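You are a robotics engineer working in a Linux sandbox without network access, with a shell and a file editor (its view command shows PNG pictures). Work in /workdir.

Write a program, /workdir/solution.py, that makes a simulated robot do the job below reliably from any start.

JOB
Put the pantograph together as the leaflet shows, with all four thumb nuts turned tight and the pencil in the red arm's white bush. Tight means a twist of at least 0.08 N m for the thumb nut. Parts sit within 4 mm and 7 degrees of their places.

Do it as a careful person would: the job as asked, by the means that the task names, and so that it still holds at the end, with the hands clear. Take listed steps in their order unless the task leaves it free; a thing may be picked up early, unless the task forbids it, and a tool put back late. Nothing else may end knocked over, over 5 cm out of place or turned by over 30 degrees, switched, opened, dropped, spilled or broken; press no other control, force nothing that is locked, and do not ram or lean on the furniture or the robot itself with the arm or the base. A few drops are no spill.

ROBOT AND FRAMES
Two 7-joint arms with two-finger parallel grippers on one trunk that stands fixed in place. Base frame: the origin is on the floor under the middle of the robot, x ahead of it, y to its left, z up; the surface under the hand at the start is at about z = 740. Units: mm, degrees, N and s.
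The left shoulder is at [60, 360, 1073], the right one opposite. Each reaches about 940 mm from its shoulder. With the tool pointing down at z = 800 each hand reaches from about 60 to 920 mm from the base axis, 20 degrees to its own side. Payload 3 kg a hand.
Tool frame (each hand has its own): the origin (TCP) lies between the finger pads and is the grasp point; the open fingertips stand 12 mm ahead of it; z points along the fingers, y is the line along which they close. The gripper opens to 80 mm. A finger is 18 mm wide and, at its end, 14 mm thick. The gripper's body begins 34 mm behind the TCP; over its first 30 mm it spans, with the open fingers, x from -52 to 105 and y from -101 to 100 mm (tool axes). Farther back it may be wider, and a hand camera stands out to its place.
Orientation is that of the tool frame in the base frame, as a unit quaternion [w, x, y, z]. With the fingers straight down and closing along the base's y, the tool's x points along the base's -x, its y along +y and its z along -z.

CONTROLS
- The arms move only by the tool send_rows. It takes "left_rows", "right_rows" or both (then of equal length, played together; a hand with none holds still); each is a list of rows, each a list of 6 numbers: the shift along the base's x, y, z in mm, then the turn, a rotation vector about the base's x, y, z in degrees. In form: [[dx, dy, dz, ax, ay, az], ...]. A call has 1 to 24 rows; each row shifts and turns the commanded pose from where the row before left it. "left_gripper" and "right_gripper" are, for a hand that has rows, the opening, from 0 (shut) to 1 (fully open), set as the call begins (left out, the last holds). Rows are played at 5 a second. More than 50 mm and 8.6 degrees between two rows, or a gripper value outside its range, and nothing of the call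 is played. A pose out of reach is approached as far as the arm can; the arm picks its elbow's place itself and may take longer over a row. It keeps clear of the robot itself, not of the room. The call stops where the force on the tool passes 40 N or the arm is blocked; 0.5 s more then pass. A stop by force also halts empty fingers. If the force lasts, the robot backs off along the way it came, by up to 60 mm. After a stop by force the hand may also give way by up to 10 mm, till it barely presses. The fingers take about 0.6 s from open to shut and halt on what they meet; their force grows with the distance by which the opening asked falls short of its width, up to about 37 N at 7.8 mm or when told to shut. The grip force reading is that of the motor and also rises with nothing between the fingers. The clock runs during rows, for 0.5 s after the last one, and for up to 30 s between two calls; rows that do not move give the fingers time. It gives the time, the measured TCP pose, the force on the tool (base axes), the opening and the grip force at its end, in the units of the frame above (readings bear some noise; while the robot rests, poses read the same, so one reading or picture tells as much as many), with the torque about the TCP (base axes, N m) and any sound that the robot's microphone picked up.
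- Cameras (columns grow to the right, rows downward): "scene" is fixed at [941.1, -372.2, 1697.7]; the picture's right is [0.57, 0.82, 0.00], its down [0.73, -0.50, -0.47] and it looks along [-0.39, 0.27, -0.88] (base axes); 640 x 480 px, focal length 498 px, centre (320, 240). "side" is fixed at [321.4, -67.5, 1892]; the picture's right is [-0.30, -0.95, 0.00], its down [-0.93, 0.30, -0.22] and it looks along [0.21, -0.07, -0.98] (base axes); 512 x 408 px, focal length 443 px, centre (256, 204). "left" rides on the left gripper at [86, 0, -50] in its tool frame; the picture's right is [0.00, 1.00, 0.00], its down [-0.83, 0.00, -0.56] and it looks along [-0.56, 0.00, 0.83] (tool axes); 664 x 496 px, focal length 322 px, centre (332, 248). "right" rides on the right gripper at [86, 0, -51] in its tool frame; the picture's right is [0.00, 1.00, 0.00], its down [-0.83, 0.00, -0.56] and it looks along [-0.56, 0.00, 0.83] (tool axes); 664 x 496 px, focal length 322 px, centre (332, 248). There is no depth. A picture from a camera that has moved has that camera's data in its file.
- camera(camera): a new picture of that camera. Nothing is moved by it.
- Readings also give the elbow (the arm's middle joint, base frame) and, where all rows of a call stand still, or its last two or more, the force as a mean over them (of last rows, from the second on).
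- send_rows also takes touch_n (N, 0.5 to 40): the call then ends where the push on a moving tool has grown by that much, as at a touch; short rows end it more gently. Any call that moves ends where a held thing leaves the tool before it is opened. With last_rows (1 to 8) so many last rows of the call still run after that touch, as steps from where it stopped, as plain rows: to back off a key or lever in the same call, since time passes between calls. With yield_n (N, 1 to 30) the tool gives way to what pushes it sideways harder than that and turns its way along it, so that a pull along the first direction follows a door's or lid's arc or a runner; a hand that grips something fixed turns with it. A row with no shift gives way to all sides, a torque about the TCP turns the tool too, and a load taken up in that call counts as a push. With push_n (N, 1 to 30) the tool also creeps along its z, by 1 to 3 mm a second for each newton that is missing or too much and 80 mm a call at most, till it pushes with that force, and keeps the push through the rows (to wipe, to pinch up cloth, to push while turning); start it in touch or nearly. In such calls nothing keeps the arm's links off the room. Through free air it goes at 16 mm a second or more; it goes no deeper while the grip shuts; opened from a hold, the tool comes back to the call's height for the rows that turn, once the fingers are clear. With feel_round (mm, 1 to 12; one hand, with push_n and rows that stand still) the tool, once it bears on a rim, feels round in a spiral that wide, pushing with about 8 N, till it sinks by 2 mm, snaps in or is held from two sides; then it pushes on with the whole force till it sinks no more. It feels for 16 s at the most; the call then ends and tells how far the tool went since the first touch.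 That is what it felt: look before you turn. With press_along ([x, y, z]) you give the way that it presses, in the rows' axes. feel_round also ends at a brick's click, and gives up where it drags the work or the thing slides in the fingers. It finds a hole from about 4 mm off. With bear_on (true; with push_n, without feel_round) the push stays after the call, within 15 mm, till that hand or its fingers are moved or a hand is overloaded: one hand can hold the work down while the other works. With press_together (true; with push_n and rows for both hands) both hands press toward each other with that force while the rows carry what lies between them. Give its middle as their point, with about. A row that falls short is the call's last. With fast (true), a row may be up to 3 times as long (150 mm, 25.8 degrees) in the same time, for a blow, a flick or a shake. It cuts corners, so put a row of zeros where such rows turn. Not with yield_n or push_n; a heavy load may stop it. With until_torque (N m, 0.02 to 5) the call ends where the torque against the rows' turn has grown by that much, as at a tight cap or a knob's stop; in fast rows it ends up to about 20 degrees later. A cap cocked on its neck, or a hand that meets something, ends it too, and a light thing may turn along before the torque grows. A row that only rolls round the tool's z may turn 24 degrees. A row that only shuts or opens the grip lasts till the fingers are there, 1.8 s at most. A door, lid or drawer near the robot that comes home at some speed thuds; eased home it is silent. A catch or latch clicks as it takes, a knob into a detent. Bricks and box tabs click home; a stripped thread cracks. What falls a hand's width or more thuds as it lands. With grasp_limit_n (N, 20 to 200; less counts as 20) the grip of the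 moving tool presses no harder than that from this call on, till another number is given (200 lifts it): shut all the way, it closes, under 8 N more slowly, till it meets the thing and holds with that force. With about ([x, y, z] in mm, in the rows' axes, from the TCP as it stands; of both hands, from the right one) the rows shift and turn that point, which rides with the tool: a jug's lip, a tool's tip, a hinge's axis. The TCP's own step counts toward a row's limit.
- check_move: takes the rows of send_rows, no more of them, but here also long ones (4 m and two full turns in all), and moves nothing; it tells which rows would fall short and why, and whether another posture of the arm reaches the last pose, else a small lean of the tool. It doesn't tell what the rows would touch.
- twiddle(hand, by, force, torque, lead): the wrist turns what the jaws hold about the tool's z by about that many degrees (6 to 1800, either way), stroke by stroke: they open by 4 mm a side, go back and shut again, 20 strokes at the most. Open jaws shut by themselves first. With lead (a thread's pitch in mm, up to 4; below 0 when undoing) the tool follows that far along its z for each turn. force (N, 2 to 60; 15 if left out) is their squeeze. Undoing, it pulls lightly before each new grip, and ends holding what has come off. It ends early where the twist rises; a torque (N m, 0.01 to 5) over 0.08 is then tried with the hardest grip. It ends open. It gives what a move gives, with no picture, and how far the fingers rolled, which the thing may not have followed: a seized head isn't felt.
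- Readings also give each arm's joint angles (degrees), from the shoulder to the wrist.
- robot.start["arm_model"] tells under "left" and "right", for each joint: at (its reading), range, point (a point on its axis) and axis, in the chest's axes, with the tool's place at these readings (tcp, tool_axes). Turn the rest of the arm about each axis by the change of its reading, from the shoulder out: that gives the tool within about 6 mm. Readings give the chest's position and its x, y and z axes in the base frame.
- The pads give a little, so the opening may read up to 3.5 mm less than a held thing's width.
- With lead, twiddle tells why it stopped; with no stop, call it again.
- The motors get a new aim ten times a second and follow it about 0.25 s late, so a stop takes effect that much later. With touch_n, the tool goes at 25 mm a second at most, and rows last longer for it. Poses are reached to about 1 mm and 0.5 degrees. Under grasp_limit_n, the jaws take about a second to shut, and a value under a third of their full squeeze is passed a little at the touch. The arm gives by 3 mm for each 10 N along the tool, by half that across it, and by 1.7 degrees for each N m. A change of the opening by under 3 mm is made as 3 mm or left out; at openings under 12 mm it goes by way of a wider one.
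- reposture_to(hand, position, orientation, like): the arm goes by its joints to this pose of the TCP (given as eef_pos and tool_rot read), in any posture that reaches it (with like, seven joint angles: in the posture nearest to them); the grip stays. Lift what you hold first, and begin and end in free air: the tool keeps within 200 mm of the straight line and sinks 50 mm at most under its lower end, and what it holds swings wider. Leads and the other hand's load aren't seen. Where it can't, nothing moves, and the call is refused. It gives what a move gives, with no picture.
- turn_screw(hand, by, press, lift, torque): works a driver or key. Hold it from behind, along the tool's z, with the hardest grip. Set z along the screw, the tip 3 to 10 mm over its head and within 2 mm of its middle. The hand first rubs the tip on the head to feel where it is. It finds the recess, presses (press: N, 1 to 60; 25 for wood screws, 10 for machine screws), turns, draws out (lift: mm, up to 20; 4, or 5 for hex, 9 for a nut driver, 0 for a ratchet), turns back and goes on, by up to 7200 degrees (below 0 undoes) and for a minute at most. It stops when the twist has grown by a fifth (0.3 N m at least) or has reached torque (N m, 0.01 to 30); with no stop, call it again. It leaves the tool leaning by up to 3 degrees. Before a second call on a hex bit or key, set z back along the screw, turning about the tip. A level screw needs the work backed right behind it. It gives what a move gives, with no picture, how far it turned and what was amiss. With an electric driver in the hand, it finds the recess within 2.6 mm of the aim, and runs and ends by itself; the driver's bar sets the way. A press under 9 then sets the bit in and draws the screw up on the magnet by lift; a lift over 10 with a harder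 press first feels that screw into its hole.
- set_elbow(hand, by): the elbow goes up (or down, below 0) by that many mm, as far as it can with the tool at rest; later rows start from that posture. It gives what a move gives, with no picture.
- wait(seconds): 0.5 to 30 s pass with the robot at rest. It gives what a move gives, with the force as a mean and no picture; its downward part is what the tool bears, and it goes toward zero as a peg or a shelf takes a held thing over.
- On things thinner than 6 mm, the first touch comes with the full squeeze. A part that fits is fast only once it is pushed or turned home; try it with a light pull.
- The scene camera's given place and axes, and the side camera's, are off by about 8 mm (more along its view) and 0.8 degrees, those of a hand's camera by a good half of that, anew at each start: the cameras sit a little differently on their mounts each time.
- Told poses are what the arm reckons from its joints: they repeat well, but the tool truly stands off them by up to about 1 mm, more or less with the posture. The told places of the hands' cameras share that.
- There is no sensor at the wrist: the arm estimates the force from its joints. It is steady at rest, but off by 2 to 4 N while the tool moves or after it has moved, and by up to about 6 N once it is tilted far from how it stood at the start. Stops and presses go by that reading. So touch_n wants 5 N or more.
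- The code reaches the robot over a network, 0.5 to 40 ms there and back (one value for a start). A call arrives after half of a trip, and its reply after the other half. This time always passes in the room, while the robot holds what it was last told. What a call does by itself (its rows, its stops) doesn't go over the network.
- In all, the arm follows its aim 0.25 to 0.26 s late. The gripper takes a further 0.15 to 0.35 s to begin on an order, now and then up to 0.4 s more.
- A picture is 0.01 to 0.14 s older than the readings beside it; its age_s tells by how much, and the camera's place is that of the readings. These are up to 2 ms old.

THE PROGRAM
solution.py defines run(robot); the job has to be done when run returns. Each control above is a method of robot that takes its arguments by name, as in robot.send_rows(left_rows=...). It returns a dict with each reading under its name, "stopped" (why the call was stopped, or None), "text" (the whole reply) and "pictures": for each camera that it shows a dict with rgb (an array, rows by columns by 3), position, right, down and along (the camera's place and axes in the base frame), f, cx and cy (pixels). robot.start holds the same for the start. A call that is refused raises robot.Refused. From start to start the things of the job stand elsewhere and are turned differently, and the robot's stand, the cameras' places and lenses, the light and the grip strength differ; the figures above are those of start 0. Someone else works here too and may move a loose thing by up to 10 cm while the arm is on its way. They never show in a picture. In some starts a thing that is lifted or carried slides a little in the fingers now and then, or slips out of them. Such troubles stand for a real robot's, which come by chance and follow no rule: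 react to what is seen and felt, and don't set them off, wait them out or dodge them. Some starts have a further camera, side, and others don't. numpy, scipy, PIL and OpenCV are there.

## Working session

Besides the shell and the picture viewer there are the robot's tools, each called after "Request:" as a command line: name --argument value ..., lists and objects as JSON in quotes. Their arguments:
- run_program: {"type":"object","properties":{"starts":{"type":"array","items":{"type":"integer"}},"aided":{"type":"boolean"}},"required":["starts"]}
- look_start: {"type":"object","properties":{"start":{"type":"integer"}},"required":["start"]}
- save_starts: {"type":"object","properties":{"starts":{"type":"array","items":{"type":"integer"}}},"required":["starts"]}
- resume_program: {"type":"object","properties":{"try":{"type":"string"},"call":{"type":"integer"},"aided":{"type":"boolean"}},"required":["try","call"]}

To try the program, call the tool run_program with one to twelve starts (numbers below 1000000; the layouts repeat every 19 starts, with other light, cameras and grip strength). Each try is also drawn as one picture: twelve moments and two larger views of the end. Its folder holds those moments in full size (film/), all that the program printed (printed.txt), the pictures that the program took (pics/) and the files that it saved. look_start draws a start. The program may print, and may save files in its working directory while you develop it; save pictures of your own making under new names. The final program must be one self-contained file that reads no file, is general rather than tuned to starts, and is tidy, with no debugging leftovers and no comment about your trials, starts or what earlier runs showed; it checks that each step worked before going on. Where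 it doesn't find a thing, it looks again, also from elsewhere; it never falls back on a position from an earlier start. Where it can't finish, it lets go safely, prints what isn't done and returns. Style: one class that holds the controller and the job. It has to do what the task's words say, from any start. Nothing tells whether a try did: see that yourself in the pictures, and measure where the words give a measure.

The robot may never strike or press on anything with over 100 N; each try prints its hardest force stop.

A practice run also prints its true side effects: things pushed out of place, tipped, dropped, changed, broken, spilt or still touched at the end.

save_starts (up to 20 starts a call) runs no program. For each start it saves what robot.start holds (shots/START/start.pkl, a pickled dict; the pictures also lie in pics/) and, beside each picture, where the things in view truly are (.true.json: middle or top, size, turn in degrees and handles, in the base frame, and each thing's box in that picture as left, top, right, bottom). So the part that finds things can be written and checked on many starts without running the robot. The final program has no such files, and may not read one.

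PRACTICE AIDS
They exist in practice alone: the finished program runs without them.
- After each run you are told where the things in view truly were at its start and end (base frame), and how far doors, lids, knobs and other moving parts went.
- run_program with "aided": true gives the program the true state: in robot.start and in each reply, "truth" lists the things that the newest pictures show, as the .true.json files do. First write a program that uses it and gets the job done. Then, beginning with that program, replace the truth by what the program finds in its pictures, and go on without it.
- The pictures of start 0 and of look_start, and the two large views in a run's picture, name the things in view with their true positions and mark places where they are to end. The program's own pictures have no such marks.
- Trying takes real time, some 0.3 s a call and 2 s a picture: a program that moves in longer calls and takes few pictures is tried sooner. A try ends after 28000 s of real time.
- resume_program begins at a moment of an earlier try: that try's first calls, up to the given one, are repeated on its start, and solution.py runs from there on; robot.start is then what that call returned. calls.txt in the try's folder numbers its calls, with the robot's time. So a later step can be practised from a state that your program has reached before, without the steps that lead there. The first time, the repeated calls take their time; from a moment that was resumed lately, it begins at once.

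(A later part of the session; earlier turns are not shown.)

Request:
run_program --starts '[146,147,148,149,150,151,152,153,154,155,156,157]'

```text
start 146: the program ran to its end; ended at 771 s after 420 calls; force stops 0; side effects: none; picture: runs/025_start146/film.png
truly, at the start (base frame, mm): joint stud middle [709.0, -39.0, 763.0], turned -21.0 degrees; joint stud middle [771.0, -380.0, 763.0], turned -55.0 degrees; joint stud middle [666.0, -237.0, 763.0], turned -84.0 degrees; joint stud middle [605.0, -237.0, 763.0], turned -119.0 degrees; long plain arm middle [606.0, 348.0, 758.0], turned 15.0 degrees; short arm middle [617.0, 306.0, 758.0], turned 15.0 degrees; short arm middle [640.0, 221.0, 758.0], turned 15.0 degrees; long red arm middle [629.0, 263.0, 758.0], turned 15.0 degrees; weighted pencil middle [504.0, -268.0, 748.0], turned -121.0 degrees; thumb nut middle [513.0, -369.0, 747.0], turned 18.0 degrees; thumb nut middle [518.0, -420.0, 747.0], turned -45.0 degrees; thumb nut middle [443.0, -318.0, 747.0], turned 106.0 degrees; thumb nut middle [558.0, -476.0, 747.0], turned -104.0 degrees; stud holder middle [613.0, -345.0, 756.0], turned -90.0 degrees; arm rest middle [623.0, 285.0, 747.0], turned -75.0 degrees
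truly, at the end (base frame, mm): joint stud middle [586.0, 55.0, 768.0], turned 0.0 degrees; joint stud middle [660.0, -20.0, 768.0], turned -90.0 degrees; joint stud middle [513.0, -20.0, 768.0], turned -90.0 degrees; joint stud middle [587.0, -95.0, 768.0], turned -91.0 degrees; long plain arm middle [586.0, 55.0, 770.0], turned -45.0 degrees; short arm middle [550.0, 17.0, 777.0], turned 46.0 degrees; short arm middle [550.0, -58.0, 769.0], turned -46.0 degrees; long red arm middle [586.0, -95.0, 777.0], turned -134.0 degrees; weighted pencil middle [513.0, -171.0, 784.0], turned -116.0 degrees; thumb nut middle [513.0, -20.0, 793.0], turned 82.0 degrees; thumb nut middle [660.0, -20.0, 793.0], turned 15.0 degrees; thumb nut middle [586.0, 55.0, 793.0], turned -179.0 degrees; thumb nut middle [587.0, -95.0, 793.0], turned -46.0 degrees; stud holder middle [613.0, -345.0, 756.0], turned -90.0 degrees; arm rest middle [623.0, 285.0, 747.0], turned -75.0 degrees
[129] DROP plain arm [603.3 319.4 833.3   0.   -0.1   8.8]
[131] the long plain arm: the plain arm slipped out of the fingers
[179] DROP short arm [612.7 277.9 832.   -0.2  -0.   10.4]
[181] the lower short arm: the short arm slipped out of the fingers
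[215] DROP red arm [716.1 287.9 794.8  -0.2  -0.4  15.2]
[217] the red arm: the red arm slipped out of the fingers
[324] DROP nut [ 514.9 -368.5  779.5    0.2    0.1   -0.1]
[326] the thumb nut on the left stud: the nut slipped out of the fingers
[420] pictures 72 calls 420 real 1082

start 147: the program ran to its end; ended at 250 s after 140 calls; force stops 0; side effects: none; picture: runs/025_start147/film.png
truly, at the start (base frame, mm): joint stud middle [498.0, -335.0, 763.0], turned -54.0 degrees; joint stud middle [797.0, -284.0, 763.0], turned 14.0 degrees; joint stud middle [604.0, -403.0, 763.0], turned -26.0 degrees; joint stud middle [687.0, -412.0, 763.0], turned -138.0 degrees; long plain arm middle [532.0, 449.0, 758.0], turned -22.0 degrees; short arm middle [515.0, 409.0, 758.0], turned -22.0 degrees; short arm middle [482.0, 327.0, 758.0], turned -22.0 degrees; long red arm middle [499.0, 368.0, 758.0], turned -22.0 degrees; weighted pencil middle [642.0, -140.0, 748.0], turned -83.0 degrees; thumb nut middle [755.0, -192.0, 747.0], turned 174.0 degrees; thumb nut middle [562.0, -305.0, 747.0], turned 90.0 degrees; thumb nut middle [726.0, -133.0, 747.0], turned 157.0 degrees; thumb nut middle [523.0, -186.0, 747.0], turned -116.0 degrees; stud holder middle [663.0, -245.0, 756.0], turned -90.0 degrees; arm rest middle [507.0, 388.0, 747.0], turned -112.0 degrees; leaflet middle [915.0, 138.0, 873.0], turned -99.0 degrees
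truly, at the end (base frame, mm): joint stud middle [637.0, 155.0, 768.0], turned -90.0 degrees; joint stud middle [637.0, 6.0, 768.0], turned 0.0 degrees; joint stud middle [710.0, 80.0, 768.0], turned 0.0 degrees; joint stud middle [640.0, -256.0, 765.0], turned -178.0 degrees; long plain arm middle [532.0, 449.0, 758.0], turned -22.0 degrees; short arm middle [515.0, 409.0, 758.0], turned -22.0 degrees; short arm middle [482.0, 327.0, 758.0], turned -22.0 degrees; long red arm middle [499.0, 368.0, 758.0], turned -22.0 degrees; weighted pencil middle [642.0, -140.0, 748.0], turned -83.0 degrees; thumb nut middle [755.0, -192.0, 747.0], turned 174.0 degrees; thumb nut middle [562.0, -305.0, 747.0], turned 90.0 degrees; thumb nut middle [726.0, -133.0, 747.0], turned 157.0 degrees; thumb nut middle [523.0, -186.0, 747.0], turned -116.0 degrees; arm rest middle [507.0, 388.0, 747.0], turned -112.0 degrees; stud holder middle [663.0, -245.0, 756.0], turned -90.0 degrees
[73] DROP stud [ 672.8 -300.4  833.2   -0.1   -0.1   31.4]
[75] the stud in the right pocket: the stud slipped out of the fingers
[108] DROP stud [ 634.5 -236.5  858.5   -0.2    0.2   90.4]
[110] the stud in the near pocket: the stud slipped out of the fingers
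[115] the stud in the near pocket: no stud can be gripped
[119] the stud in the near pocket: no stud can be gripped
[123] the stud in the near pocket: no stud can be gripped
[127] the stud in the near pocket: no stud can be gripped
[131] the stud in the near pocket: no stud can be gripped
[135] the stud in the near pocket: no stud can be gripped
[139] the stud in the near pocket: no stud can be gripped
[140] Not done: the stud in the near pocket
[140] Not done: the long plain arm
[140] Not done: the lower short arm
[140] Not done: the red arm
[140] Not done: the upper short arm
[140] Not done: the thumb nut on the far stud
[140] Not done: the thumb nut on the left stud
[140] Not done: the thumb nut on the right stud
[140] Not done: the thumb nut on the near stud
[140] Not done: the pencil in the bush
[140] pictures 40 calls 140 real 377

start 148: the program ran to its end; ended at 871 s after 474 calls; force stops 0; side effects: none; picture: runs/025_start148/film.png
truly, at the start (base frame, mm): joint stud middle [403.0, -239.0, 763.0], turned 85.0 degrees; joint stud middle [463.0, -261.0, 763.0], turned -161.0 degrees; joint stud middle [482.0, -494.0, 763.0], turned -21.0 degrees; joint stud middle [530.0, -242.0, 763.0], turned -107.0 degrees; long plain arm middle [631.0, 331.0, 758.0], turned -24.0 degrees; short arm middle [613.0, 290.0, 758.0], turned -24.0 degrees; short arm middle [578.0, 210.0, 758.0], turned -24.0 degrees; long red arm middle [595.0, 250.0, 758.0], turned -24.0 degrees; weighted pencil middle [330.0, -283.0, 748.0], turned 0.0 degrees; thumb nut middle [324.0, -413.0, 747.0], turned 108.0 degrees; thumb nut middle [353.0, -353.0, 747.0], turned 135.0 degrees; thumb nut middle [735.0, -376.0, 747.0], turned -95.0 degrees; thumb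 nut middle [445.0, -389.0, 747.0], turned -171.0 degrees; leaflet middle [755.0, -100.0, 873.0], turned -99.0 degrees; stud holder middle [563.0, -345.0, 756.0], turned -90.0 degrees; arm rest middle [604.0, 270.0, 747.0], turned -114.0 degrees
truly, at the end (base frame, mm): joint stud middle [536.0, -95.0, 768.0], turned 90.0 degrees; joint stud middle [537.0, 55.0, 768.0], turned -180.0 degrees; joint stud middle [610.0, -20.0, 768.0], turned 0.0 degrees; joint stud middle [463.0, -20.0, 768.0], turned -90.0 degrees; long plain arm middle [536.0, 56.0, 770.0], turned -45.0 degrees; short arm middle [499.0, -57.0, 769.0], turned -46.0 degrees; short arm middle [499.0, 18.0, 777.0], turned 46.0 degrees; long red arm middle [537.0, -94.0, 777.0], turned -135.0 degrees; weighted pencil middle [463.0, -169.0, 784.0], turned 10.0 degrees; thumb nut middle [463.0, -20.0, 793.0], turned -177.0 degrees; thumb nut middle [537.0, 55.0, 793.0], turned 129.0 degrees; thumb nut middle [536.0, -95.0, 793.0], turned -40.0 degrees; thumb nut middle [610.0, -20.0, 793.0], turned -127.0 degrees; stud holder middle [563.0, -345.0, 756.0], turned -90.0 degrees; arm rest middle [604.0, 270.0, 747.0], turned -114.0 degrees
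[106] the stud in the near pocket: the stud slipped out of the fingers
[160] DROP short arm [566.8 171.  833.5   0.2   0.2 -26.6]
[162] the lower short arm: the short arm slipped out of the fingers
[192] DROP red arm [578.1 152.7 835.3   0.1  -0.1 -54.8]
[194] the red arm: the red arm slipped out of the fingers
[232] DROP short arm [594.6 190.4 796.    0.    0.1  -1.9]
[234] the upper short arm: the short arm slipped out of the fingers
[251] the upper short arm: the short arm slipped out of the fingers
[327] DROP nut [ 404.  -239.   824.3   -0.2   -0.1    0. ]
[329] the thumb nut on the left stud: the nut slipped out of the fingers
[382] the thumb nut on the right stud: the nut slipped out of the fingers
[474] pictures 82 calls 474 real 1197

start 149: the program ran to its end; ended at 781 s after 358 calls; force stops 1, the hardest at 41 N; side effects: none; picture: runs/025_start149/film.png
truly, at the start (base frame, mm): joint stud middle [763.0, -50.0, 763.0], turned 47.0 degrees; joint stud middle [784.0, -131.0, 763.0], turned -77.0 degrees; joint stud middle [490.0, -113.0, 763.0], turned 44.0 degrees; joint stud middle [709.0, -54.0, 763.0], turned 140.0 degrees; long plain arm middle [435.0, 522.0, 758.0], turned -2.0 degrees; short arm middle [433.0, 478.0, 758.0], turned -2.0 degrees; short arm middle [430.0, 390.0, 758.0], turned -2.0 degrees; long red arm middle [431.0, 434.0, 758.0], turned -2.0 degrees; weighted pencil middle [355.0, -229.0, 748.0], turned 34.0 degrees; thumb nut middle [420.0, -219.0, 747.0], turned -36.0 degrees; thumb nut middle [525.0, -364.0, 747.0], turned -38.0 degrees; thumb nut middle [419.0, -162.0, 747.0], turned -44.0 degrees; thumb nut middle [522.0, -237.0, 747.0], turned 106.0 degrees; stud holder middle [613.0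, -195.0, 756.0], turned -90.0 degrees; leaflet middle [853.0, 212.0, 873.0], turned -95.0 degrees; arm rest middle [432.0, 456.0, 747.0], turned -92.0 degrees
truly, at the end (base frame, mm): joint stud middle [513.0, 130.0, 768.0], turned 90.0 degrees; joint stud middle [586.0, 205.0, 768.0], turned -90.0 degrees; joint stud middle [660.0, 130.0, 768.0], turned 1.0 degrees; joint stud middle [586.0, 55.0, 768.0], turned -180.0 degrees; long plain arm middle [569.0, 188.0, 759.0], turned -49.0 degrees; short arm middle [452.0, 549.0, 754.0], turned -135.0 degrees; short arm middle [430.0, 390.0, 758.0], turned -2.0 degrees; long red arm middle [525.0, 207.0, 757.0], turned -51.0 degrees; weighted pencil middle [355.0, -229.0, 748.0], turned 34.0 degrees; thumb nut middle [420.0, -219.0, 747.0], turned -36.0 degrees; thumb nut middle [525.0, -364.0, 747.0], turned -38.0 degrees; thumb nut middle [419.0, -162.0, 747.0], turned -44.0 degrees; thumb nut middle [522.0, -237.0, 747.0], turned 106.0 degrees; arm rest middle [432.0, 456.0, 747.0], turned -92.0 degrees; stud holder middle [613.0, -195.0, 756.0], turned -90.0 degrees
[59] DROP stud [764.8 -97.1 832.2  -0.1  -0.1  11.1]
[61] the stud in the left pocket: the stud slipped out of the fingers
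[115] the stud in the near pocket: the stud slipped out of the fingers
[160] DROP plain arm [475.6 435.6 833.5  -0.1  -0.1 -14. ]
[162] the long plain arm: the plain arm slipped out of the fingers
[238] the long plain arm: the plain arm slipped out of the fingers
[256] the long plain arm: the fingers met something beside the plain arm
[275] the long plain arm: the fingers met something beside the plain arm
[292] the long plain arm: the fingers met something beside the plain arm
[311] the long plain arm: the fingers met something beside the plain arm
[333] the long plain arm: the fingers met something beside the plain arm
[355] the long plain arm: the fingers met something beside the plain arm
[358] Not done: the long plain arm
[358] Not done: the lower short arm
[358] Not done: the red arm
[358] Not done: the upper short arm
[358] Not done: the thumb nut on the far stud
[358] Not done: the thumb nut on the left stud
[358] Not done: the thumb nut on the right stud
[358] Not done: the thumb nut on the near stud
[358] Not done: the pencil in the bush
[358] pictures 77 calls 358 real 1132

start 150: the program ran to its end; ended at 672 s after 383 calls; force stops 0; side effects: none; picture: runs/025_start150/film.png
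truly, at the start (base frame, mm): joint stud middle [450.0, -298.0, 763.0], turned 42.0 degrees; joint stud middle [376.0, -160.0, 763.0], turned 20.0 degrees; joint stud middle [512.0, -28.0, 763.0], turned -120.0 degrees; joint stud middle [593.0, 179.0, 763.0], turned -86.0 degrees; long plain arm middle [424.0, 545.0, 758.0], turned 32.0 degrees; short arm middle [448.0, 508.0, 758.0], turned 32.0 degrees; short arm middle [494.0, 433.0, 758.0], turned 32.0 degrees; long red arm middle [471.0, 471.0, 758.0], turned 32.0 degrees; weighted pencil middle [421.0, -99.0, 748.0], turned 55.0 degrees; thumb nut middle [593.0, -41.0, 747.0], turned 30.0 degrees; thumb nut middle [273.0, -172.0, 747.0], turned -138.0 degrees; thumb nut middle [317.0, -113.0, 747.0], turned -88.0 degrees; thumb nut middle [354.0, -63.0, 747.0], turned -150.0 degrees; arm rest middle [459.0, 489.0, 747.0], turned -58.0 degrees; leaflet middle [761.0, 179.0, 873.0], turned -82.0 degrees; stud holder middle [513.0, -145.0, 756.0], turned -90.0 degrees
truly, at the end (base frame, mm): joint stud middle [486.0, 255.0, 768.0], turned 0.0 degrees; joint stud middle [560.0, 180.0, 768.0], turned 91.0 degrees; joint stud middle [487.0, 105.0, 768.0], turned -90.0 degrees; joint stud middle [413.0, 180.0, 768.0], turned -90.0 degrees; long plain arm middle [486.0, 255.0, 770.0], turned -45.0 degrees; short arm middle [450.0, 143.0, 769.0], turned -46.0 degrees; short arm middle [450.0, 217.0, 777.0], turned 46.0 degrees; long red arm middle [487.0, 106.0, 777.0], turned -134.0 degrees; weighted pencil middle [413.0, 31.0, 784.0], turned 11.0 degrees; thumb nut middle [560.0, 180.0, 793.0], turned 33.0 degrees; thumb nut middle [413.0, 180.0, 793.0], turned -142.0 degrees; thumb nut middle [487.0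, 105.0, 793.0], turned -89.0 degrees; thumb nut middle [486.0, 255.0, 793.0], turned -150.0 degrees; arm rest middle [459.0, 489.0, 747.0], turned -58.0 degrees; stud holder middle [513.0, -145.0, 756.0], turned -90.0 degrees
[162] DROP short arm [494.1 433.7 828.4   0.1  -0.1  32. ]
[164] the lower short arm: the short arm slipped out of the fingers
[218] DROP short arm [494.2 432.9 793.8   0.2  -0.3  31.7]
[220] the upper short arm: the short arm slipped out of the fingers
[318] DROP nut [328.3 -34.8 822.4  -0.2   0.4 -15.4]
[320] the thumb nut on the near stud: the nut slipped out of the fingers
[383] pictures 71 calls 383 real 937

start 151: the program ran to its end; ended at 743 s after 421 calls; force stops 0; side effects: none; picture: runs/025_start151/film.png
truly, at the start (base frame, mm): joint stud middle [374.0, -201.0, 763.0], turned -157.0 degrees; joint stud middle [450.0, -269.0, 763.0], turned -29.0 degrees; joint stud middle [664.0, -66.0, 763.0], turned 91.0 degrees; joint stud middle [336.0, -308.0, 763.0], turned 30.0 degrees; long plain arm middle [436.0, 542.0, 758.0], turned 16.0 degrees; short arm middle [449.0, 500.0, 758.0], turned 16.0 degrees; short arm middle [473.0, 415.0, 758.0], turned 16.0 degrees; long red arm middle [461.0, 457.0, 758.0], turned 16.0 degrees; weighted pencil middle [332.0, -117.0, 748.0], turned 157.0 degrees; thumb nut middle [578.0, -347.0, 747.0], turned 99.0 degrees; thumb nut middle [707.0, -153.0, 747.0], turned 18.0 degrees; thumb nut middle [460.0, -133.0, 747.0], turned 153.0 degrees; thumb nut middle [317.0, 102.0, 747.0], turned -132.0 degrees; stud holder middle [563.0, -195.0, 756.0], turned -90.0 degrees; leaflet middle [820.0, 201.0, 873.0], turned -79.0 degrees; arm rest middle [455.0, 479.0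, 747.0], turned -74.0 degrees
truly, at the end (base frame, mm): joint stud middle [610.0, 130.0, 768.0], turned 180.0 degrees; joint stud middle [463.0, 130.0, 768.0], turned 0.0 degrees; joint stud middle [537.0, 55.0, 768.0], turned 90.0 degrees; joint stud middle [537.0, 205.0, 768.0], turned 0.0 degrees; long plain arm middle [537.0, 206.0, 770.0], turned 135.0 degrees; short arm middle [500.0, 167.0, 777.0], turned 46.0 degrees; short arm middle [500.0, 93.0, 769.0], turned -46.0 degrees; long red arm middle [537.0, 55.0, 777.0], turned -135.0 degrees; weighted pencil middle [463.0, -20.0, 784.0], turned 180.0 degrees; thumb nut middle [463.0, 130.0, 793.0], turned -162.0 degrees; thumb nut middle [537.0, 55.0, 793.0], turned 92.0 degrees; thumb nut middle [610.0, 130.0, 793.0], turned 151.0 degrees; thumb nut middle [537.0, 205.0, 793.0], turned 48.0 degrees; arm rest middle [455.0, 479.0, 747.0], turned -74.0 degrees; stud holder middle [563.0, -195.0, 756.0], turned -90.0 degrees
[121] DROP plain arm [446.7 509.3 833.2   0.   -0.2  10.6]
[123] the long plain arm: the plain arm slipped out of the fingers
[189] DROP red arm [466.2 431.  833.4  -0.1  -0.2   6.7]
[191] the red arm: the red arm slipped out of the fingers
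[269] DROP nut [317.9 102.4 786.2   0.2   0.3   0.1]
[271] the thumb nut on the left stud: the nut slipped out of the fingers
[288] the thumb nut on the left stud: the nut slipped out of the fingers
[380] DROP pencil [ 334.4 -112.7  790.8   -0.2    0.3   66.3]
[382] the pencil in the bush: the pencil slipped out of the fingers
[421] pictures 74 calls 421 real 1045

start 152: the program ran to its end; ended at 734 s after 424 calls; force stops 0; side effects: none; picture: runs/025_start152/film.png
truly, at the start (base frame, mm): joint stud middle [747.0, -437.0, 763.0], turned -176.0 degrees; joint stud middle [628.0, -220.0, 763.0], turned -92.0 degrees; joint stud middle [475.0, -250.0, 763.0], turned -24.0 degrees; joint stud middle [383.0, -255.0, 763.0], turned -25.0 degrees; long plain arm middle [531.0, 375.0, 758.0], turned -1.0 degrees; short arm middle [531.0, 331.0, 758.0], turned -1.0 degrees; short arm middle [530.0, 243.0, 758.0], turned -1.0 degrees; long red arm middle [530.0, 287.0, 758.0], turned -1.0 degrees; weighted pencil middle [698.0, -79.0, 748.0], turned -153.0 degrees; thumb nut middle [417.0, -407.0, 747.0], turned 141.0 degrees; thumb nut middle [480.0, -430.0, 747.0], turned 163.0 degrees; thumb nut middle [524.0, -328.0, 747.0], turned -147.0 degrees; thumb nut middle [695.0, -278.0, 747.0], turned -57.0 degrees; arm rest middle [530.0, 309.0, 747.0], turned -91.0 degrees; stud holder middle [613.0, -345.0, 756.0], turned -90.0 degrees
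truly, at the end (base frame, mm): joint stud middle [660.0, -20.0, 768.0], turned 180.0 degrees; joint stud middle [513.0, -20.0, 768.0], turned -90.0 degrees; joint stud middle [587.0, -94.0, 768.0], turned 0.0 degrees; joint stud middle [587.0, 55.0, 768.0], turned 0.0 degrees; long plain arm middle [586.0, 55.0, 770.0], turned -46.0 degrees; short arm middle [550.0, -57.0, 769.0], turned -46.0 degrees; short arm middle [551.0, 18.0, 777.0], turned -134.0 degrees; long red arm middle [587.0, -95.0, 777.0], turned -134.0 degrees; weighted pencil middle [513.0, -170.0, 784.0], turned 10.0 degrees; thumb nut middle [513.0, -20.0, 793.0], turned -144.0 degrees; thumb nut middle [587.0, -94.0, 793.0], turned -173.0 degrees; thumb nut middle [587.0, 55.0, 793.0], turned -71.0 degrees; thumb nut middle [660.0, -20.0, 793.0], turned 29.0 degrees; arm rest middle [530.0, 309.0, 747.0], turned -91.0 degrees; stud holder middle [613.0, -345.0, 756.0], turned -90.0 degrees
[149] DROP short arm [528.5 243.  830.9  -0.2   0.   -0.2]
[151] the lower short arm: the short arm slipped out of the fingers
[230] DROP nut [ 678.7 -159.4  825.5   -0.3   -0.2   27.2]
[232] the thumb nut on the far stud: the nut slipped out of the fingers
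[269] DROP nut [ 479.1 -429.5  818.2   -0.1    0.3    0.2]
[271] the thumb nut on the left stud: the nut slipped out of the fingers
[367] DROP pencil [703.6 -92.9 827.    4.6  -8.8 117.9]
[369] the pencil in the bush: the pencil slipped out of the fingers
[424] pictures 72 calls 424 real 1034

start 153: the program ran to its end; ended at 913 s after 495 calls; force stops 0; side effects: none; picture: runs/025_start153/film.png
truly, at the start (base frame, mm): joint stud middle [260.0, 31.0, 763.0], turned 29.0 degrees; joint stud middle [282.0, -138.0, 763.0], turned 12.0 degrees; joint stud middle [431.0, -75.0, 763.0], turned -19.0 degrees; joint stud middle [555.0, -253.0, 763.0], turned -133.0 degrees; long plain arm middle [531.0, 534.0, 758.0], turned 17.0 degrees; short arm middle [544.0, 492.0, 758.0], turned 17.0 degrees; short arm middle [569.0, 408.0, 758.0], turned 17.0 degrees; long red arm middle [557.0, 450.0, 758.0], turned 17.0 degrees; weighted pencil middle [387.0, -282.0, 748.0], turned 102.0 degrees; thumb nut middle [370.0, -69.0, 747.0], turned 9.0 degrees; thumb nut middle [546.0, -22.0, 747.0], turned 110.0 degrees; thumb nut middle [338.0, -187.0, 747.0], turned -176.0 degrees; thumb nut middle [366.0, -130.0, 747.0], turned 57.0 degrees; stud holder middle [513.0, -145.0, 756.0], turned -90.0 degrees; leaflet middle [757.0, 95.0, 873.0], turned -78.0 degrees; arm rest middle [550.0, 471.0, 747.0], turned -73.0 degrees
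truly, at the end (base frame, mm): joint stud middle [413.0, 180.0, 768.0], turned 0.0 degrees; joint stud middle [486.0, 105.0, 768.0], turned 0.0 degrees; joint stud middle [560.0, 180.0, 768.0], turned 0.0 degrees; joint stud middle [487.0, 255.0, 768.0], turned -90.0 degrees; long plain arm middle [486.0, 255.0, 770.0], turned 134.0 degrees; short arm middle [449.0, 144.0, 769.0], turned -45.0 degrees; short arm middle [449.0, 217.0, 777.0], turned 45.0 degrees; long red arm middle [487.0, 105.0, 777.0], turned -134.0 degrees; weighted pencil middle [414.0, 30.0, 784.0], turned 19.0 degrees; thumb nut middle [560.0, 180.0, 793.0], turned 8.0 degrees; thumb nut middle [413.0, 180.0, 793.0], turned 29.0 degrees; thumb nut middle [486.0, 105.0, 793.0], turned -177.0 degrees; thumb nut middle [487.0, 255.0, 793.0], turned 57.0 degrees; arm rest middle [550.0, 471.0, 747.0], turned -73.0 degrees; stud holder middle [513.0, -145.0, 756.0], turned -90.0 degrees
[148] DROP plain arm [531.2 534.4 814.9  -0.    0.2  16.9]
[150] the long plain arm: the plain arm slipped out of the fingers
[184] DROP short arm [569.9 408.2 789.8   0.   -0.1  16.9]
[186] the lower short arm: the short arm slipped out of the fingers
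[233] DROP short arm [525.4 336.7 832.    0.1  -0.2  27.5]
[235] the upper short arm: the short arm slipped out of the fingers
[334] DROP nut [461.1 107.6 824.6  -0.    0.2 -80.3]
[336] the thumb nut on the near stud: the nut slipped out of the fingers
[352] the thumb nut on the near stud: the fingers did not close on the nut
[446] DROP pencil [ 391.3 -280.7  780.6   -0.1   -0.4   11.9]
[448] the pencil in the bush: the pencil slipped out of the fingers
[480] REPOSTURE [-31.4, -11.2, 12.6, 147.1, 3.9, 44.2, -22.0] None
[495] REPOSTURE [-29.7, -11.1, 10.8, 147.2, 3.3, 44.0, -21.5] None
[495] pictures 98 calls 495 real 1244

start 154: the program ran to its end; ended at 483 s after 257 calls; force stops 3, the hardest at 41 N; side effects: none; picture: runs/025_start154/film.png
truly, at the start (base frame, mm): joint stud middle [464.0, -41.0, 763.0], turned 106.0 degrees; joint stud middle [757.0, -95.0, 763.0], turned 32.0 degrees; joint stud middle [868.0, -244.0, 763.0], turned 122.0 degrees; joint stud middle [656.0, -295.0, 763.0], turned -100.0 degrees; long plain arm middle [720.0, 516.0, 758.0], turned -22.0 degrees; short arm middle [704.0, 475.0, 758.0], turned -22.0 degrees; short arm middle [671.0, 393.0, 758.0], turned -22.0 degrees; long red arm middle [687.0, 434.0, 758.0], turned -22.0 degrees; weighted pencil middle [657.0, -103.0, 748.0], turned -66.0 degrees; thumb nut middle [577.0, -314.0, 747.0], turned -155.0 degrees; thumb nut middle [482.0, -213.0, 747.0], turned 48.0 degrees; thumb nut middle [528.0, -111.0, 747.0], turned 174.0 degrees; thumb nut middle [604.0, -168.0, 747.0], turned 180.0 degrees; stud holder middle [713.0, -195.0, 756.0], turned -90.0 degrees; leaflet middle [926.0, 61.0, 873.0], turned -92.0 degrees; arm rest middle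 [696.0, 454.0, 747.0], turned -112.0 degrees
truly, at the end (base frame, mm): joint stud middle [760.0, 130.0, 768.0], turned 90.0 degrees; joint stud middle [687.0, 55.0, 768.0], turned 0.0 degrees; joint stud middle [613.0, 130.0, 768.0], turned 90.0 degrees; joint stud middle [687.0, 205.0, 768.0], turned -90.0 degrees; long plain arm middle [651.0, 172.0, 757.0], turned -41.0 degrees; short arm middle [638.0, 209.0, 757.0], turned -41.0 degrees; long red arm middle [687.0, 434.0, 758.0], turned -22.0 degrees; weighted pencil middle [657.0, -103.0, 748.0], turned -66.0 degrees; thumb nut middle [577.0, -314.0, 747.0], turned -155.0 degrees; thumb nut middle [482.0, -213.0, 747.0], turned 48.0 degrees; thumb nut middle [528.0, -111.0, 747.0], turned 174.0 degrees; thumb nut middle [604.0, -168.0, 747.0], turned 180.0 degrees; arm rest middle [696.0, 454.0, 747.0], turned -112.0 degrees; stud holder middle [713.0, -195.0, 756.0], turned -90.0 degrees
[146] DROP plain arm [705.1 378.7 834.7  -0.3  -0.  -32. ]
[148] the long plain arm: the plain arm slipped out of the fingers
[252] the long plain arm: the plain arm did not go into its place
[253] the long plain arm: the plain arm can't be set down
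[253] the long plain arm: the plain arm can't be set down
[253] the long plain arm: the plain arm can't be set down
[253] the long plain arm: the plain arm can't be set down
[253] the long plain arm: the plain arm can't be set down
[253] the long plain arm: the plain arm can't be set down
[257] Not done: the long plain arm
[257] Not done: the lower short arm
[257] Not done: the red arm
[257] Not done: the upper short arm
[257] Not done: the thumb nut on the far stud
[257] Not done: the thumb nut on the left stud
[257] Not done: the thumb nut on the right stud
[257] Not done: the thumb nut on the near stud
[257] Not done: the pencil in the bush
[257] pictures 37 calls 257 real 804

start 155: the program ran to its end; ended at 654 s after 374 calls; force stops 0; side effects: none; picture: runs/025_start155/film.png
truly, at the start (base frame, mm): joint stud middle [594.0, -158.0, 763.0], turned 131.0 degrees; joint stud middle [310.0, -352.0, 763.0], turned -147.0 degrees; joint stud middle [626.0, -291.0, 763.0], turned 142.0 degrees; joint stud middle [319.0, -158.0, 763.0], turned 44.0 degrees; long plain arm middle [557.0, 491.0, 758.0], turned -32.0 degrees; short arm middle [534.0, 454.0, 758.0], turned -32.0 degrees; short arm middle [488.0, 379.0, 758.0], turned -32.0 degrees; long red arm middle [511.0, 416.0, 758.0], turned -32.0 degrees; weighted pencil middle [321.0, -409.0, 748.0], turned 104.0 degrees; thumb nut middle [367.0, -329.0, 747.0], turned -62.0 degrees; thumb nut middle [289.0, -273.0, 747.0], turned -170.0 degrees; thumb nut middle [602.0, 51.0, 747.0], turned -90.0 degrees; thumb nut middle [415.0, -170.0, 747.0], turned 136.0 degrees; leaflet middle [773.0, 47.0, 873.0], turned -96.0 degrees; stud holder middle [513.0, -245.0, 756.0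], turned -90.0 degrees; arm rest middle [522.0, 435.0, 747.0], turned -122.0 degrees
truly, at the end (base frame, mm): joint stud middle [486.0, 155.0, 768.0], turned 90.0 degrees; joint stud middle [413.0, 80.0, 768.0], turned -180.0 degrees; joint stud middle [560.0, 80.0, 768.0], turned -180.0 degrees; joint stud middle [486.0, 5.0, 768.0], turned 1.0 degrees; long plain arm middle [486.0, 154.0, 770.0], turned -46.0 degrees; short arm middle [449.0, 43.0, 769.0], turned -45.0 degrees; short arm middle [450.0, 117.0, 777.0], turned -135.0 degrees; long red arm middle [487.0, 6.0, 777.0], turned -135.0 degrees; weighted pencil middle [413.0, -69.0, 784.0], turned 171.0 degrees; thumb nut middle [413.0, 80.0, 793.0], turned -65.0 degrees; thumb nut middle [486.0, 5.0, 793.0], turned -164.0 degrees; thumb nut middle [486.0, 155.0, 793.0], turned -90.0 degrees; thumb nut middle [560.0, 80.0, 793.0], turned -149.0 degrees; arm rest middle [522.0, 435.0, 747.0], turned -122.0 degrees; stud holder middle [513.0, -245.0, 756.0], turned -90.0 degrees
[78] DROP stud [ 318.3 -158.4  796.2   -0.2   -0.2  -45.4]
[80] the stud in the right pocket: the stud slipped out of the fingers
[157] DROP short arm [488.  378.1 809.1  -0.4  -0.  -31.7]
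[159] the lower short arm: the short arm slipped out of the fingers
[274] DROP nut [ 328.5 -219.2  823.6    0.2    0.1  -15.1]
[276] the thumb nut on the right stud: the nut slipped out of the fingers
[374] pictures 66 calls 374 real 911

start 156: the program ran to its end; ended at 921 s after 501 calls; force stops 0; side effects: none; picture: runs/025_start156/film.png
truly, at the start (base frame, mm): joint stud middle [488.0, -318.0, 763.0], turned 16.0 degrees; joint stud middle [583.0, -479.0, 763.0], turned -60.0 degrees; joint stud middle [458.0, -451.0, 763.0], turned 26.0 degrees; joint stud middle [342.0, -352.0, 763.0], turned -87.0 degrees; long plain arm middle [578.0, 367.0, 758.0], turned -22.0 degrees; short arm middle [561.0, 327.0, 758.0], turned -22.0 degrees; short arm middle [527.0, 245.0, 758.0], turned -22.0 degrees; long red arm middle [544.0, 286.0, 758.0], turned -22.0 degrees; weighted pencil middle [512.0, -224.0, 748.0], turned -122.0 degrees; thumb nut middle [411.0, -367.0, 747.0], turned -88.0 degrees; thumb nut middle [415.0, -290.0, 747.0], turned 96.0 degrees; thumb nut middle [344.0, -436.0, 747.0], turned -75.0 degrees; thumb nut middle [392.0, -238.0, 747.0], turned 74.0 degrees; leaflet middle [772.0, -66.0, 873.0], turned -86.0 degrees; stud holder middle [563.0, -345.0, 756.0], turned -90.0 degrees
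truly, at the end (base frame, mm): joint stud middle [610.0, -20.0, 768.0], turned 0.0 degrees; joint stud middle [536.0, -95.0, 768.0], turned -90.0 degrees; joint stud middle [536.0, 55.0, 768.0], turned 0.0 degrees; joint stud middle [463.0, -20.0, 768.0], turned -90.0 degrees; long plain arm middle [536.0, 56.0, 770.0], turned 135.0 degrees; short arm middle [500.0, 18.0, 777.0], turned -134.0 degrees; short arm middle [500.0, -57.0, 769.0], turned -46.0 degrees; long red arm middle [536.0, -95.0, 777.0], turned -134.0 degrees; weighted pencil middle [463.0, -171.0, 784.0], turned -11.0 degrees; thumb nut middle [536.0, 55.0, 793.0], turned -14.0 degrees; thumb nut middle [610.0, -20.0, 793.0], turned 155.0 degrees; thumb nut middle [463.0, -20.0, 793.0], turned 14.0 degrees; thumb nut middle [536.0, -95.0, 793.0], turned -47.0 degrees; stud holder middle [563.0, -345.0, 756.0], turned -90.0 degrees; arm rest middle [552.0, 306.0, 747.0], turned -112.0 degrees
[134] the stud in the near pocket: the stud slipped out of the fingers
[160] DROP plain arm [557.2 219.4 833.7  -0.1   0.1 -33.2]
[162] the long plain arm: the plain arm slipped out of the fingers
[231] DROP red arm [542.7 286.9 794.9   0.1   0.1 -22.7]
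[233] the red arm: the red arm slipped out of the fingers
[272] DROP short arm [548.8 270.  832.7  -0.3   0.2 -43.1]
[274] the upper short arm: the short arm slipped out of the fingers
[334] DROP nut [ 407.9 -205.3  823.8    0.1    0.1  -45. ]
[336] the thumb nut on the left stud: the nut slipped out of the fingers
[391] REPOSTURE [-31.5, -11.0, 12.8, 147.4, 3.3, 43.5, -21.1] None
[501] pictures 81 calls 501 real 1214

start 157: the program ran to its end; ended at 1167 s after 594 calls; force stops 1, the hardest at 40 N; side effects: none; picture: runs/025_start157/film.png
truly, at the start (base frame, mm): joint stud middle [468.0, -428.0, 763.0], turned -3.0 degrees; joint stud middle [466.0, -226.0, 763.0], turned -17.0 degrees; joint stud middle [315.0, -222.0, 763.0], turned 114.0 degrees; joint stud middle [554.0, -434.0, 763.0], turned 95.0 degrees; long plain arm middle [430.0, 446.0, 758.0], turned 28.0 degrees; short arm middle [451.0, 408.0, 758.0], turned 28.0 degrees; short arm middle [493.0, 330.0, 758.0], turned 28.0 degrees; long red arm middle [472.0, 369.0, 758.0], turned 28.0 degrees; weighted pencil middle [647.0, -102.0, 748.0], turned -18.0 degrees; thumb nut middle [367.0, -285.0, 747.0], turned -92.0 degrees; thumb nut middle [508.0, -184.0, 747.0], turned 179.0 degrees; thumb nut middle [409.0, -237.0, 747.0], turned -9.0 degrees; thumb nut middle [369.0, -358.0, 747.0], turned -107.0 degrees; leaflet middle [805.0, 76.0, 873.0], turned -82.0 degrees; stud holder middle [563.0, -295.0, 756.0], turned -90.0 degrees
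truly, at the end (base frame, mm): joint stud middle [610.0, 30.0, 768.0], turned 0.0 degrees; joint stud middle [537.0, -45.0, 768.0], turned 0.0 degrees; joint stud middle [463.0, 30.0, 768.0], turned 90.0 degrees; joint stud middle [536.0, 105.0, 768.0], turned 90.0 degrees; long plain arm middle [536.0, 106.0, 770.0], turned -45.0 degrees; short arm middle [500.0, 68.0, 777.0], turned 46.0 degrees; short arm middle [500.0, -7.0, 769.0], turned -46.0 degrees; long red arm middle [537.0, -45.0, 777.0], turned -135.0 degrees; weighted pencil middle [463.0, -120.0, 784.0], turned 11.0 degrees; thumb nut middle [536.0, 105.0, 793.0], turned -93.0 degrees; thumb nut middle [537.0, -45.0, 793.0], turned 72.0 degrees; thumb nut middle [610.0, 30.0, 793.0], turned 65.0 degrees; thumb nut middle [463.0, 30.0, 793.0], turned -108.0 degrees; arm rest middle [461.0, 388.0, 747.0], turned -62.0 degrees; stud holder middle [563.0, -295.0, 756.0], turned -90.0 degrees
[83] DROP stud [ 465.6 -226.7  798.8    0.1   -0.4  -17.1]
[85] the stud in the right pocket: the stud slipped out of the fingers
[140] DROP plain arm [441.2 405.8 833.1  -0.2  -0.   19.8]
[142] the long plain arm: the plain arm slipped out of the fingers
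[212] the long plain arm: the plain arm slipped out of the fingers
[267] DROP short arm [493.8 247.4 831.6   0.3   0.   10.4]
[269] the lower short arm: the short arm slipped out of the fingers
[300] DROP red arm [471.  368.5 815.2   0.4   0.3  28.2]
[302] the red arm: the red arm slipped out of the fingers
[350] DROP short arm [586.7 151.1 806.9   0.2  -0.  -23.1]
[352] the upper short arm: the short arm slipped out of the fingers
[439] DROP nut [533.6 -57.7 824.3   0.2   0.  -60.3]
[441] the thumb nut on the right stud: the nut slipped out of the fingers
[536] DROP pencil [660.  -65.6 800.5  -0.2   0.  -18.3]
[538] the pencil in the bush: the pencil slipped out of the fingers
[594] pictures 102 calls 594 real 1533
```

```bash
cd /workdir; ls; wc -l src/*; cat build.sh; cat sh.sh; ls runs | tail -15
```

```text
a.out
a2.out
a3.out
b.out
b2.out
b3.out
ba.pkl
ba.py
ba2.py
ba3.py
ba_joint.pkl
ba_view.pkl
build.sh
c2.out
c3.out
cal.pkl
collect_tail.py
data.py
dev.py
dev_tail.py
ed.py
exp_base.py
inj.py
inj2.py
lay.py
layouts.pkl
log_tool.pkl
m2.py
meas.py
mk.py
mkres.py
montage.py
p1.py
p10.py
p11.py
p12.py
p13.py
p14.py
p15.py
p2.py
p3.py
p4.py
p5.py
p6.py
p7.py
p8.py
p9.py
pics
res.py
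res_pairs.pkl
runs
scen.pkl
set_held.pkl
set_inspect.pkl
set_pairs.pkl
set_placed.pkl
sh.sh
shots
show.py
solution.py
src
src_v1
src_v2
src_v3
src_v4
src_v5
start0
t1.py
t10.py
t11.py
t12.py
t13.py
t14.py
t15.py
t16.py
t17.py
t18.py
t19.py
t2.py
t20.py
t21.out
t21.py
t22.py
t23.py
t24.py
t25.py
t26.py
t27.py
t28.py
t28a.out
t28b.out
t29.py
t3.py
t30.py
t31.py
t32.py
t33.py
t34.py
t35.py
t36.py
t37.py
t38.py
t39.py
t4.py
t40.py
t41.py
t42.py
t43.py
t44.py
t45.py
t46.py
t47.py
t48.py
t49.py
t5.py
t50.py
t6.py
t7.py
t8.py
t9.py
tr.py
view
vis.py
  324 src/1_head.py
  425 src/2_vision.py
  195 src/3_motion.py
  310 src/4_world.py
  511 src/5_job.py
 1765 total
#!/bin/sh
cd /workdir; cat src/[1-5]_*.py > solution.py
[ "$1" = dev ] && { echo "FAST = False" >> solution.py; cat dev_tail.py >> solution.py; }
[ "$1" = fast ] && { echo "FAST = True" >> solution.py; cat dev_tail.py >> solution.py; }
[ -n "$2" ] && cat $2 >> solution.py
python -c "import ast;ast.parse(open('solution.py').read())"; wc -l solution.py
sh () 
{ 
    awk -F'[][]' -v a=$2 -v b=$3 '$2>=a && $2<=b' runs/$1*/log.txt | grep -v "board off" | sed 's/; the commanded pose is now the measured one//; s/stopped in row/row/' | cut -c1-170
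}
024_start143
024_start144
024_start145
025_start146
025_start147
025_start148
025_start149
025_start150
025_start151
025_start152
025_start153
025_start154
025_start155
025_start156
025_start157
```

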